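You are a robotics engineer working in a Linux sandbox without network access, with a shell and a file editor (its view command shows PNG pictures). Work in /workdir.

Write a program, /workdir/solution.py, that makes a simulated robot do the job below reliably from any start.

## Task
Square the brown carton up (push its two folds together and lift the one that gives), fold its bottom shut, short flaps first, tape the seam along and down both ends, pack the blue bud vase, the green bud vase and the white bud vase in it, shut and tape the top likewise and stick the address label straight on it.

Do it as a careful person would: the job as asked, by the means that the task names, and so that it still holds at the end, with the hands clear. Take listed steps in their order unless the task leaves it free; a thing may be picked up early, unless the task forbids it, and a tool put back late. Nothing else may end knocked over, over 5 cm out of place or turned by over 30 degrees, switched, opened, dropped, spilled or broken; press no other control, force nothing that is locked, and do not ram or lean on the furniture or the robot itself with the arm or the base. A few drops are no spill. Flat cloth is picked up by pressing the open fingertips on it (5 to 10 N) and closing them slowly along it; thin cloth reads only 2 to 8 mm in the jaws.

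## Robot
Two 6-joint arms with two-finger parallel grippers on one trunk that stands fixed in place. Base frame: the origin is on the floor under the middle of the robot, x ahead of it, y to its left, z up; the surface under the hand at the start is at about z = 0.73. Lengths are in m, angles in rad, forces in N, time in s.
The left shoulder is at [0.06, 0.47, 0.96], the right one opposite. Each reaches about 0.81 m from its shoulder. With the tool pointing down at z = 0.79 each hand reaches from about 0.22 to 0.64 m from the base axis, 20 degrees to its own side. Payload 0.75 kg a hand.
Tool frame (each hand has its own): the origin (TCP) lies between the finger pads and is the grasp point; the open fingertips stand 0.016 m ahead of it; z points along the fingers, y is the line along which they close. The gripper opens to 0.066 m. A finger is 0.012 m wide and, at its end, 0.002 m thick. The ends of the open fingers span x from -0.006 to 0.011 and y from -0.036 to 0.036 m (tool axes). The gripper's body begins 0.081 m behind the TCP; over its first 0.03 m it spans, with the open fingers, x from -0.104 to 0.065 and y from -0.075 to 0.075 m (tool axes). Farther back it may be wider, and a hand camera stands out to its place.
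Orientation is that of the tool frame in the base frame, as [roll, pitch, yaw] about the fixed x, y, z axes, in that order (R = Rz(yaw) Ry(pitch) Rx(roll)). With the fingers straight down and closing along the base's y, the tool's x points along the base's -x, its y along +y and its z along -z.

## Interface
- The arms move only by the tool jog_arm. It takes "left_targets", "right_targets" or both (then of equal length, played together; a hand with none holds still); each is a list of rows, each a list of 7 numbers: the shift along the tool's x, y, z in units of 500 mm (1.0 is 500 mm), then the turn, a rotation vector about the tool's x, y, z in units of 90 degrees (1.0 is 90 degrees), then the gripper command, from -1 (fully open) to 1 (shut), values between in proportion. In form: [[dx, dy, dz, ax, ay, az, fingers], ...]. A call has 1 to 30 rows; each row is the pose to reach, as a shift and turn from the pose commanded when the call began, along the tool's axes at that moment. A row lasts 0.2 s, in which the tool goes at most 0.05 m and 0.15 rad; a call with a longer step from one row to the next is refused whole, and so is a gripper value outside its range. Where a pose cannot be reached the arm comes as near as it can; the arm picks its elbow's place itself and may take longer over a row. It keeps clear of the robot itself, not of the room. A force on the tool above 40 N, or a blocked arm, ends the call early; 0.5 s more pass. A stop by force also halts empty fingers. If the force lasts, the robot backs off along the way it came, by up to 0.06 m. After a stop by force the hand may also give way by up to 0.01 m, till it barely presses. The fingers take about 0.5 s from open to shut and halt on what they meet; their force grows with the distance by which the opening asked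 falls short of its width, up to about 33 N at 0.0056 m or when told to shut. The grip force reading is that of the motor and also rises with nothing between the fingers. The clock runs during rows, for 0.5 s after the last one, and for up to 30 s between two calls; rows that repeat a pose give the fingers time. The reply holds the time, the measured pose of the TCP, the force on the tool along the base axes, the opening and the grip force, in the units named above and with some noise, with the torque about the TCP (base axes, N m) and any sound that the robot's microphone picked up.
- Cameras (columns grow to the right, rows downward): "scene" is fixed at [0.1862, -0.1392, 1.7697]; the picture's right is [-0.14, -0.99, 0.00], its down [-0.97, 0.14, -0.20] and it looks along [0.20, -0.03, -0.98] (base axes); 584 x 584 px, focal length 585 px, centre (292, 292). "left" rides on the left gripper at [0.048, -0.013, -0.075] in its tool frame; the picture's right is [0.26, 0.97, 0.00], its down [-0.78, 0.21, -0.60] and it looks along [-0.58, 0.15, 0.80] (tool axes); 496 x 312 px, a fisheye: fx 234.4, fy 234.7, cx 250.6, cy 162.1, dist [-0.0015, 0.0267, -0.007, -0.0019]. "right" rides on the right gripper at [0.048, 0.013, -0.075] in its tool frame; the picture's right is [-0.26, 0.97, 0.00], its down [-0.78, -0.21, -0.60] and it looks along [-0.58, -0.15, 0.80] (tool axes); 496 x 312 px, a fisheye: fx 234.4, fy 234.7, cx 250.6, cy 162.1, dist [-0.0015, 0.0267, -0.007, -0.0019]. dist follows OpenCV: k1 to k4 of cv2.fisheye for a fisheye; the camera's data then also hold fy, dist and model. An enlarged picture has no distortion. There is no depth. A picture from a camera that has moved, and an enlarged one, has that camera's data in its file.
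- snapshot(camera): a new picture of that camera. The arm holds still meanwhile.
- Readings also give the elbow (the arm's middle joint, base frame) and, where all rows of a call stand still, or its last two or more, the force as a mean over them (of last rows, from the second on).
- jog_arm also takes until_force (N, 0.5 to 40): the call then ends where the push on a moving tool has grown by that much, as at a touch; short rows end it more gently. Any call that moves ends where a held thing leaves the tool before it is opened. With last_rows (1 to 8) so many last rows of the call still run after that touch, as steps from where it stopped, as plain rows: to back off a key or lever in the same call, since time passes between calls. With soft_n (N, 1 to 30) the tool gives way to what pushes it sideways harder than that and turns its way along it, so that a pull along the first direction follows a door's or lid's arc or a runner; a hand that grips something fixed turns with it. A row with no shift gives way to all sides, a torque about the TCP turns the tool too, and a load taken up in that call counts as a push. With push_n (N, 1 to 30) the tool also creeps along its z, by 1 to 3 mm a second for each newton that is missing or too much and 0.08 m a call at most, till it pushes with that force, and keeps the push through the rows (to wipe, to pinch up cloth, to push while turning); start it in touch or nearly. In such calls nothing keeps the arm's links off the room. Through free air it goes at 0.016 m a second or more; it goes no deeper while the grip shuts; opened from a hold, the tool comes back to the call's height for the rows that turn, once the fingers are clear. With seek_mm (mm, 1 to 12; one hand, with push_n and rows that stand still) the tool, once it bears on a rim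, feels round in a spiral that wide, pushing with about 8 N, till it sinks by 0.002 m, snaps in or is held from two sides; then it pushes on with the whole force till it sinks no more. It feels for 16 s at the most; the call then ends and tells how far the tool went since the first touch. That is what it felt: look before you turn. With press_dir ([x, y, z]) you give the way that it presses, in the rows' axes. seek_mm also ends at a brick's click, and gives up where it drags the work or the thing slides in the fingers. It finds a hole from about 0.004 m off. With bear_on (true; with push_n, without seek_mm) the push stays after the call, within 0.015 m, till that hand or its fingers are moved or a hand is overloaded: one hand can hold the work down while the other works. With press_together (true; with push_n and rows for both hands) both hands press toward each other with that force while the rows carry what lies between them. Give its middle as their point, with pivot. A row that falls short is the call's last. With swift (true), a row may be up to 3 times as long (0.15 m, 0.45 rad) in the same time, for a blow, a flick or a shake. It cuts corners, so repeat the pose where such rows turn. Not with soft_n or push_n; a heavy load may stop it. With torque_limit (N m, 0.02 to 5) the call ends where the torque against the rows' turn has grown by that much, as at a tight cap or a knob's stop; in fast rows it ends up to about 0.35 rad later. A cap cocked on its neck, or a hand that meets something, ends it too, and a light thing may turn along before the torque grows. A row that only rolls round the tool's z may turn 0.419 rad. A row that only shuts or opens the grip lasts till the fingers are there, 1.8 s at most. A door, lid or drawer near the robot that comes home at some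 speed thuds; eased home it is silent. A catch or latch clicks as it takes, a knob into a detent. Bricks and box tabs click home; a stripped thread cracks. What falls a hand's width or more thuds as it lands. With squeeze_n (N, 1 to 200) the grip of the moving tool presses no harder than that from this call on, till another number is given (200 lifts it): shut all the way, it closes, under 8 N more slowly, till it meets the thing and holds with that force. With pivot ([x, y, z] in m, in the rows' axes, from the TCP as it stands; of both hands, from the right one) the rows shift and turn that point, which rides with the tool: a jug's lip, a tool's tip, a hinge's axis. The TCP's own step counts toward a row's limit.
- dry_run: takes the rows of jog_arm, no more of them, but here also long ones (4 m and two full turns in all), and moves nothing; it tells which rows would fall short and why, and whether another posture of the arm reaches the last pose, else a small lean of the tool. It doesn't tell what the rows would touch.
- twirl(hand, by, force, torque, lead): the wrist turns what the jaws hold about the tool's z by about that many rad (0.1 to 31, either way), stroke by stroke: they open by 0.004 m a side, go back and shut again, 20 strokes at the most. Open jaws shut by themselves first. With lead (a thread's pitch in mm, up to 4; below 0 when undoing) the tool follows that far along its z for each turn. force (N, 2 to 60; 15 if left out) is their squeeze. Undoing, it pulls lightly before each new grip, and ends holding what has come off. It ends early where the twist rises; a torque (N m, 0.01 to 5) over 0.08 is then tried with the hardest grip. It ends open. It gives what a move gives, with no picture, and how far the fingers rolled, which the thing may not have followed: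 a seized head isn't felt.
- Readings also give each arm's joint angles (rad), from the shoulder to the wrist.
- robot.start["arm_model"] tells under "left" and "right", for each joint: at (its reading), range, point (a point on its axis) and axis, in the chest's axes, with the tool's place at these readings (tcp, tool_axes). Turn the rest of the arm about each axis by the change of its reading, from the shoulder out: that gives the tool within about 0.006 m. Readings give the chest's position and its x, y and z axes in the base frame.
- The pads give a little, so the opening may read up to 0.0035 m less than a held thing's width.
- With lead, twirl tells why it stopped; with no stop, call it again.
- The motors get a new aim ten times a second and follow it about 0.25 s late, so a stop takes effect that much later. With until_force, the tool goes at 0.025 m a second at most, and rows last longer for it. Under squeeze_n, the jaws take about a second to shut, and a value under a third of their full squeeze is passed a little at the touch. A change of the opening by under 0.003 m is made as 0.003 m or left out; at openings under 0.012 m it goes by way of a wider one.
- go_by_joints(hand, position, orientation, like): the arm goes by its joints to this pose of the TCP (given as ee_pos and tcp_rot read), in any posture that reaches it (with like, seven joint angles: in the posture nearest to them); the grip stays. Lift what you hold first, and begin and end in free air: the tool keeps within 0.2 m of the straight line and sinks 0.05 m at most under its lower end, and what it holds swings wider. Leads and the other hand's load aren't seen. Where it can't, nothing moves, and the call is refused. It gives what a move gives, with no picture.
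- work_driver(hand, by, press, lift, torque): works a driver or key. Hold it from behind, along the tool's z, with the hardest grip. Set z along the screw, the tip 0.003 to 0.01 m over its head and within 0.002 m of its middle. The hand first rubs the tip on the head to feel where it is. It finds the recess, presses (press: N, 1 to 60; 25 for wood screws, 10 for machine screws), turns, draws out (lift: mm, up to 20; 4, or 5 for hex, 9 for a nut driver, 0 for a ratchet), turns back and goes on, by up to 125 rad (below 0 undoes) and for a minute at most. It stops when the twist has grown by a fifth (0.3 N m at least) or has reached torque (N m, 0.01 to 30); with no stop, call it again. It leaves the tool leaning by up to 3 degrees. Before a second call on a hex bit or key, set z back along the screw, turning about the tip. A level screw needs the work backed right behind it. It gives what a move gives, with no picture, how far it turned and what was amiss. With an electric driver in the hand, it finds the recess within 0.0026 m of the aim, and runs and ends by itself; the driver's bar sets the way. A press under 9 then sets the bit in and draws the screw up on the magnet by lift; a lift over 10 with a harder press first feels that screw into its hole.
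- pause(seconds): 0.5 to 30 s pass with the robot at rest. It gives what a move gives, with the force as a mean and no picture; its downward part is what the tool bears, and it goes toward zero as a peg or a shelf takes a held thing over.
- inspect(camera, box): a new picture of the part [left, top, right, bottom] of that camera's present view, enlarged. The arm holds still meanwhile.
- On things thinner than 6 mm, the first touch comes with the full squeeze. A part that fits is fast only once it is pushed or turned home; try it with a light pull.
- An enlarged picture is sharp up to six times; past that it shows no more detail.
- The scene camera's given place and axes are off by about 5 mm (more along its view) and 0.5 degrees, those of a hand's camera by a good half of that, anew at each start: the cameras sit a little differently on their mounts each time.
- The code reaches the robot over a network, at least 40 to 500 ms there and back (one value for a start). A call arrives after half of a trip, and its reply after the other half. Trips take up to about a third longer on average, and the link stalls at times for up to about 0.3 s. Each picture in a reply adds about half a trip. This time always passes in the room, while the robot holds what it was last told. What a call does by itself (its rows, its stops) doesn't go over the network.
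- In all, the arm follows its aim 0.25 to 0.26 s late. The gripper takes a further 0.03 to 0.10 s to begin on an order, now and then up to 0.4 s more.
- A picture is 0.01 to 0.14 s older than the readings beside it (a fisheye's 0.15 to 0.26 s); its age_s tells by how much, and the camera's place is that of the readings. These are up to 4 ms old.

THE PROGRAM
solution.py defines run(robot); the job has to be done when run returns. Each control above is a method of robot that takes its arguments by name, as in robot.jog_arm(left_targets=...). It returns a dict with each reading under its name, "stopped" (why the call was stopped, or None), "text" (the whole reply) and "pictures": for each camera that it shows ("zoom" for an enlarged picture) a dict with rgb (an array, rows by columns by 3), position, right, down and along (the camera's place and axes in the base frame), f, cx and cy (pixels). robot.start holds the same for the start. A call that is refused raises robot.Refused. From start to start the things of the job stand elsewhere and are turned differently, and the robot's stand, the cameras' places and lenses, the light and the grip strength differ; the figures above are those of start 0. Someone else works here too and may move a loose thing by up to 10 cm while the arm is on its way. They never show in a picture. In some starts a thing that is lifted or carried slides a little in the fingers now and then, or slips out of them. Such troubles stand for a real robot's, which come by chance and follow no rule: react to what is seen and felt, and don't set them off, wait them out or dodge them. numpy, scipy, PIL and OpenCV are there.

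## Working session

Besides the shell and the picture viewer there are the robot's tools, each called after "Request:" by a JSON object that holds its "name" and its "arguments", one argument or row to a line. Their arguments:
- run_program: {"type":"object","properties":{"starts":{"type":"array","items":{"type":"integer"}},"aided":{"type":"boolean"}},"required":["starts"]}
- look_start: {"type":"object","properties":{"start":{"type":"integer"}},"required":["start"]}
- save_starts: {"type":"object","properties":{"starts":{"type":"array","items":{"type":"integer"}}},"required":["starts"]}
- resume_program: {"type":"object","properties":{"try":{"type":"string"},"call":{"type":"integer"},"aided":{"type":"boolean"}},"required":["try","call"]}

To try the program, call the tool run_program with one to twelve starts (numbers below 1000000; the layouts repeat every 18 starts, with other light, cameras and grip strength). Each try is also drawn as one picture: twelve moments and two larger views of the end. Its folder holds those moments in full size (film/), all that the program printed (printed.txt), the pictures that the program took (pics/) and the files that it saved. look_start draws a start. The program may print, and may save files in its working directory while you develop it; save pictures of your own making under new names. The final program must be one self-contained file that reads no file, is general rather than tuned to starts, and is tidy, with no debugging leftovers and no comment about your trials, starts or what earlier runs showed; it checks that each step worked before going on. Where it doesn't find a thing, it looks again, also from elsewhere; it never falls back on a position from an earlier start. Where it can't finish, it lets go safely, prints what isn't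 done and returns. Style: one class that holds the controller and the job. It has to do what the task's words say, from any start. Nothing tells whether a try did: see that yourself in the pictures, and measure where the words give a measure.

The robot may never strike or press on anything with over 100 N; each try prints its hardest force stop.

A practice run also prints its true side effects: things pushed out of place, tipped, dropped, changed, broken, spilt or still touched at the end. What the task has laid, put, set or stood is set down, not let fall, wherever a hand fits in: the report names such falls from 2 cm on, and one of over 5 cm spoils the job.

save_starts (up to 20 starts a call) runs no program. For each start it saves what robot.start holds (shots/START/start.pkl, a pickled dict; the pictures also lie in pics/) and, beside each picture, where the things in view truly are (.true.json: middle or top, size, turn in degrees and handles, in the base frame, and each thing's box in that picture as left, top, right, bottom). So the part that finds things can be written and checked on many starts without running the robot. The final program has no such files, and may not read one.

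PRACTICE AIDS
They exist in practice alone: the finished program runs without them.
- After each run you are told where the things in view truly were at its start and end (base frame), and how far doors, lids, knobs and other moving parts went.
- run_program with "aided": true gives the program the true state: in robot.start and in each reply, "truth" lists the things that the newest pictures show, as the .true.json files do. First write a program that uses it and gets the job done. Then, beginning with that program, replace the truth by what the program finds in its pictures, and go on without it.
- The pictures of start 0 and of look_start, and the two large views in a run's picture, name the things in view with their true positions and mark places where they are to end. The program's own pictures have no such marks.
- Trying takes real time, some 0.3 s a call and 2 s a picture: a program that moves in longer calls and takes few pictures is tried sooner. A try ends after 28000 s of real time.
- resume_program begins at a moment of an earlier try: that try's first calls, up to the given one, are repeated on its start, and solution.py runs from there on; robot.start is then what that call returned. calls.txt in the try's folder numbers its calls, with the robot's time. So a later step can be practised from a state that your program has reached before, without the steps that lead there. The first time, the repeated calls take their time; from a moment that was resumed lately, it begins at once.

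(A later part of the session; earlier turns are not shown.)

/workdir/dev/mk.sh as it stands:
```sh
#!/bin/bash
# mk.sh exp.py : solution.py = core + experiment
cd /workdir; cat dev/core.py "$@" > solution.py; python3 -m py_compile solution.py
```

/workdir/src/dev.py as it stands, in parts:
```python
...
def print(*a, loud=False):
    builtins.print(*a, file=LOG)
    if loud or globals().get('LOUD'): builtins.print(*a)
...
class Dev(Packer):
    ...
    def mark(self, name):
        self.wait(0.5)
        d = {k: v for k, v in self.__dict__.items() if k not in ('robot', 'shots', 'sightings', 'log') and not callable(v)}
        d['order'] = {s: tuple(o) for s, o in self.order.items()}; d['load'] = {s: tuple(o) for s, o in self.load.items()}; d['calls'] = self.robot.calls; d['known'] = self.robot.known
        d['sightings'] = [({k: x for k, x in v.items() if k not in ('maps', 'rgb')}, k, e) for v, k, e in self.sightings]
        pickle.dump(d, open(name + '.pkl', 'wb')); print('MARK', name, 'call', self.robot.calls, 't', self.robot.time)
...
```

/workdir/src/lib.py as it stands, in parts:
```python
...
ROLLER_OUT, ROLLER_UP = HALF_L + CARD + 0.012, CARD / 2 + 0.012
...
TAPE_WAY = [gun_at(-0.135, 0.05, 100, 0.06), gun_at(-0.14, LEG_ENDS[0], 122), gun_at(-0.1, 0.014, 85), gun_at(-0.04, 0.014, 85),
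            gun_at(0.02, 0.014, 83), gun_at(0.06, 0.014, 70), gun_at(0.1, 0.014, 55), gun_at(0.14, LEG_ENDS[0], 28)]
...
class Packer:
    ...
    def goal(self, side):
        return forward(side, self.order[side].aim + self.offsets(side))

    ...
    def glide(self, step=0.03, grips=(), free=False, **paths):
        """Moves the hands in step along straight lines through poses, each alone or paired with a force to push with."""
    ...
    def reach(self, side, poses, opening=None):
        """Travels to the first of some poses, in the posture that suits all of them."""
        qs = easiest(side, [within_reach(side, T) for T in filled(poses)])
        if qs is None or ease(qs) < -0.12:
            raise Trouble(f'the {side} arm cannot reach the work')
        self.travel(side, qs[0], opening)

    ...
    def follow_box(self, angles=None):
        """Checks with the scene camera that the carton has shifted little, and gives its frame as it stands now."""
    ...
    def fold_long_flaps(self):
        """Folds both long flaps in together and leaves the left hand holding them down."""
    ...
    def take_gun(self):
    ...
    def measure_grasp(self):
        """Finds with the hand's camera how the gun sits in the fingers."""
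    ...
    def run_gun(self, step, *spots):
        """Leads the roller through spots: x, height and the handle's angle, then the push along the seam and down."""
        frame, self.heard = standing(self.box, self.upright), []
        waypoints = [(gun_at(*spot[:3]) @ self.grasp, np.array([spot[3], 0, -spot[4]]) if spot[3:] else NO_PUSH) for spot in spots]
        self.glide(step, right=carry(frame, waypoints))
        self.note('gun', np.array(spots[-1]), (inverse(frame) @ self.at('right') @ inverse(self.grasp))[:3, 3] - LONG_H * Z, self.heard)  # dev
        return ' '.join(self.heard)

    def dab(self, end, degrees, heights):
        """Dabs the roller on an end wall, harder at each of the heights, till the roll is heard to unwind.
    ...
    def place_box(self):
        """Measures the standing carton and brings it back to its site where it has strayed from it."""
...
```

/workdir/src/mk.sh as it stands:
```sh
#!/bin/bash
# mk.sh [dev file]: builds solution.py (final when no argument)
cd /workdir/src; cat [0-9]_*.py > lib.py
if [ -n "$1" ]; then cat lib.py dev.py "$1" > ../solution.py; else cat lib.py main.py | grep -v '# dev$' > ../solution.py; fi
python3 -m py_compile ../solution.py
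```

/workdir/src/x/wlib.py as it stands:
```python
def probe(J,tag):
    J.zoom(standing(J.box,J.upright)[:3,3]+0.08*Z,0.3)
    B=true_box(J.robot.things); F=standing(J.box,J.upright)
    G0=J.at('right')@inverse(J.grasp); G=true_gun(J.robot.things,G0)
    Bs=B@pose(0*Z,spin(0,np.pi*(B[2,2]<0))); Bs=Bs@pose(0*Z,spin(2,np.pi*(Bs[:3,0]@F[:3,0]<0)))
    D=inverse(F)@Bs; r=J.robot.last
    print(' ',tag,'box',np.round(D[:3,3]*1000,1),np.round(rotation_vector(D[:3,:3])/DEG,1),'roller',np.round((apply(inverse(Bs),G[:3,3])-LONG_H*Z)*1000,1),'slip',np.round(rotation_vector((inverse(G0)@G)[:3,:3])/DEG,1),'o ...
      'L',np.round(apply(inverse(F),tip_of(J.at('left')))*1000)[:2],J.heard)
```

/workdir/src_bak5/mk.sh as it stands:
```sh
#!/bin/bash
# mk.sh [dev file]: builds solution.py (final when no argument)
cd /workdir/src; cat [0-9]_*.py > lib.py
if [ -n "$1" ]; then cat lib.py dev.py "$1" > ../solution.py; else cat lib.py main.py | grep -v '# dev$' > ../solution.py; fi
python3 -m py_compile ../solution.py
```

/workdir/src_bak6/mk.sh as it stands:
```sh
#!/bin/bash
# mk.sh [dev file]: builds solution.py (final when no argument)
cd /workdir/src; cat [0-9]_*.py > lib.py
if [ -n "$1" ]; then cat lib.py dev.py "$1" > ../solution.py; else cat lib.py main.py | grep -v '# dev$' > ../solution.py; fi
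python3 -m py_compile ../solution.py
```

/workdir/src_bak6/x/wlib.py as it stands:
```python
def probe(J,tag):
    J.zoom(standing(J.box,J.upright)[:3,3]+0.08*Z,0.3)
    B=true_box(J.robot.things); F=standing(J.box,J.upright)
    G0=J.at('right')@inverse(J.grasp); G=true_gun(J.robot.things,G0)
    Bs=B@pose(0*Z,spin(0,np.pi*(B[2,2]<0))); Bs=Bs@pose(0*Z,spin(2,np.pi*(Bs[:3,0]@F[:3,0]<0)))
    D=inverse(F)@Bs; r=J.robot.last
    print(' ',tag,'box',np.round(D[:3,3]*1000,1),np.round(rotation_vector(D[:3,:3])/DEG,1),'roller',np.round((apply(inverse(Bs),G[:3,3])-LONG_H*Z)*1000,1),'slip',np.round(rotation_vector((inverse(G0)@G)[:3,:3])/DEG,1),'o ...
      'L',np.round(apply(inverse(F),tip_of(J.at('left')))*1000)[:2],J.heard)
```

View /workdir/view/a.png

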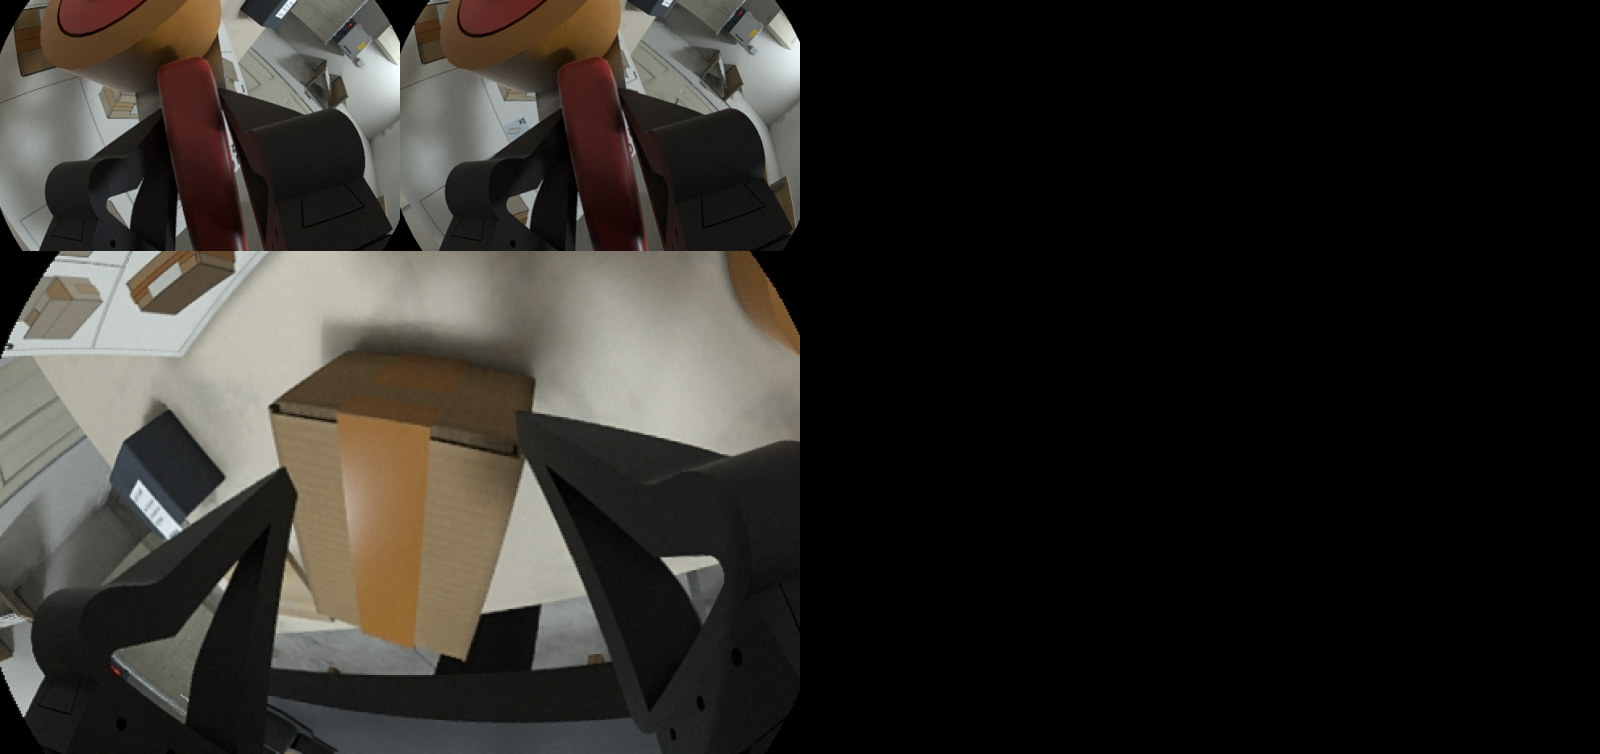

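```bash
cd /workdir/src; grep MARK ../runs/118_start4022/log.txt | tail -3; cat x/wlib.py - > x/w12.py <<'EOF'
STATE='118_start4022/m12'
def experiment(J):
    J.place_box(); J.fold_long_flaps(); J.take_gun()
    frame = J.follow_box()
    J.reach('right', [frame @ T @ J.grasp for T in TAPE_WAY]); J.measure_grasp()
    J.mark('wall')
    clear = -ROLLER_OUT - 0.024
    J.run_gun(0.02, (clear, 0, 115)); J.glide(left=(J.goal('left'), -23 * Z))
    for h in np.arange(-0.048,-0.005,0.003):
        ok=J.dab(-1,120,[h]); print('SWEEP %.3f'%h,J.heard); probe(J,'SW')
EOF
./mk.sh x/w12.py
```

```text
MARK m12 call 760 t 1236.8
MARK m13 call 907 t 1533.7
MARK m14 call 1022 t 1740.0
```

```bash
cd /workdir; ls src; wc -l src/[0-9]_*.py; cat src/x/w12.py
```

```text
1_base.py
2_models.py
3_vision.py
4_calibration.py
5_moves.py
6_control.py
7_find.py
8_stages.py
9_job.py
dev.py
e1.py
e2.py
e3.py
ed.py
layouts.pkl
lib.py
main.py
mk.sh
mock.pkl
mock.py
near.pkl
sites.pkl
t1.py
t10.py
t11.py
t12.py
t13.py
t14.py
t15.py
t16.py
t17.py
t18.py
t19.py
t2.py
t20.py
t21.py
t22.py
t23.py
t24.py
t25.py
t26.py
t27.py
t28.py
t29.py
t3.py
t30.py
t31.py
t32.py
t33.py
t34.py
t35.py
t36.py
t37.py
t38.py
t39.py
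t4.py
t40.py
t41.py
t42.py
t43.py
t44.py
t5.py
t6.py
t7.py
t8.py
t9.py
t_util.py
x
   289 src/1_base.py
   127 src/2_models.py
   223 src/3_vision.py
    49 src/4_calibration.py
   389 src/5_moves.py
   293 src/6_control.py
   218 src/7_find.py
   613 src/8_stages.py
   146 src/9_job.py
  2347 total
def probe(J,tag):
    J.zoom(standing(J.box,J.upright)[:3,3]+0.08*Z,0.3)
    B=true_box(J.robot.things); F=standing(J.box,J.upright)
    G0=J.at('right')@inverse(J.grasp); G=true_gun(J.robot.things,G0)
    Bs=B@pose(0*Z,spin(0,np.pi*(B[2,2]<0))); Bs=Bs@pose(0*Z,spin(2,np.pi*(Bs[:3,0]@F[:3,0]<0)))
    D=inverse(F)@Bs; r=J.robot.last
    print(' ',tag,'box',np.round(D[:3,3]*1000,1),np.round(rotation_vector(D[:3,:3])/DEG,1),'roller',np.round((apply(inverse(Bs),G[:3,3])-LONG_H*Z)*1000,1),'slip',np.round(rotation_vector((inverse(G0)@G)[:3,:3])/DEG,1),'op %.4f %.0f'%(J.opening['right'],r['right_grasp_force']),
      'L',np.round(apply(inverse(F),tip_of(J.at('left')))*1000)[:2],J.heard)
STATE='118_start4022/m12'
def experiment(J):
    J.place_box(); J.fold_long_flaps(); J.take_gun()
    frame = J.follow_box()
    J.reach('right', [frame @ T @ J.grasp for T in TAPE_WAY]); J.measure_grasp()
    J.mark('wall')
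    clear = -ROLLER_OUT - 0.024
    J.run_gun(0.02, (clear, 0, 115)); J.glide(left=(J.goal('left'), -23 * Z))
    for h in np.arange(-0.048,-0.005,0.003):
        ok=J.dab(-1,120,[h]); print('SWEEP %.3f'%h,J.heard); probe(J,'SW')
```

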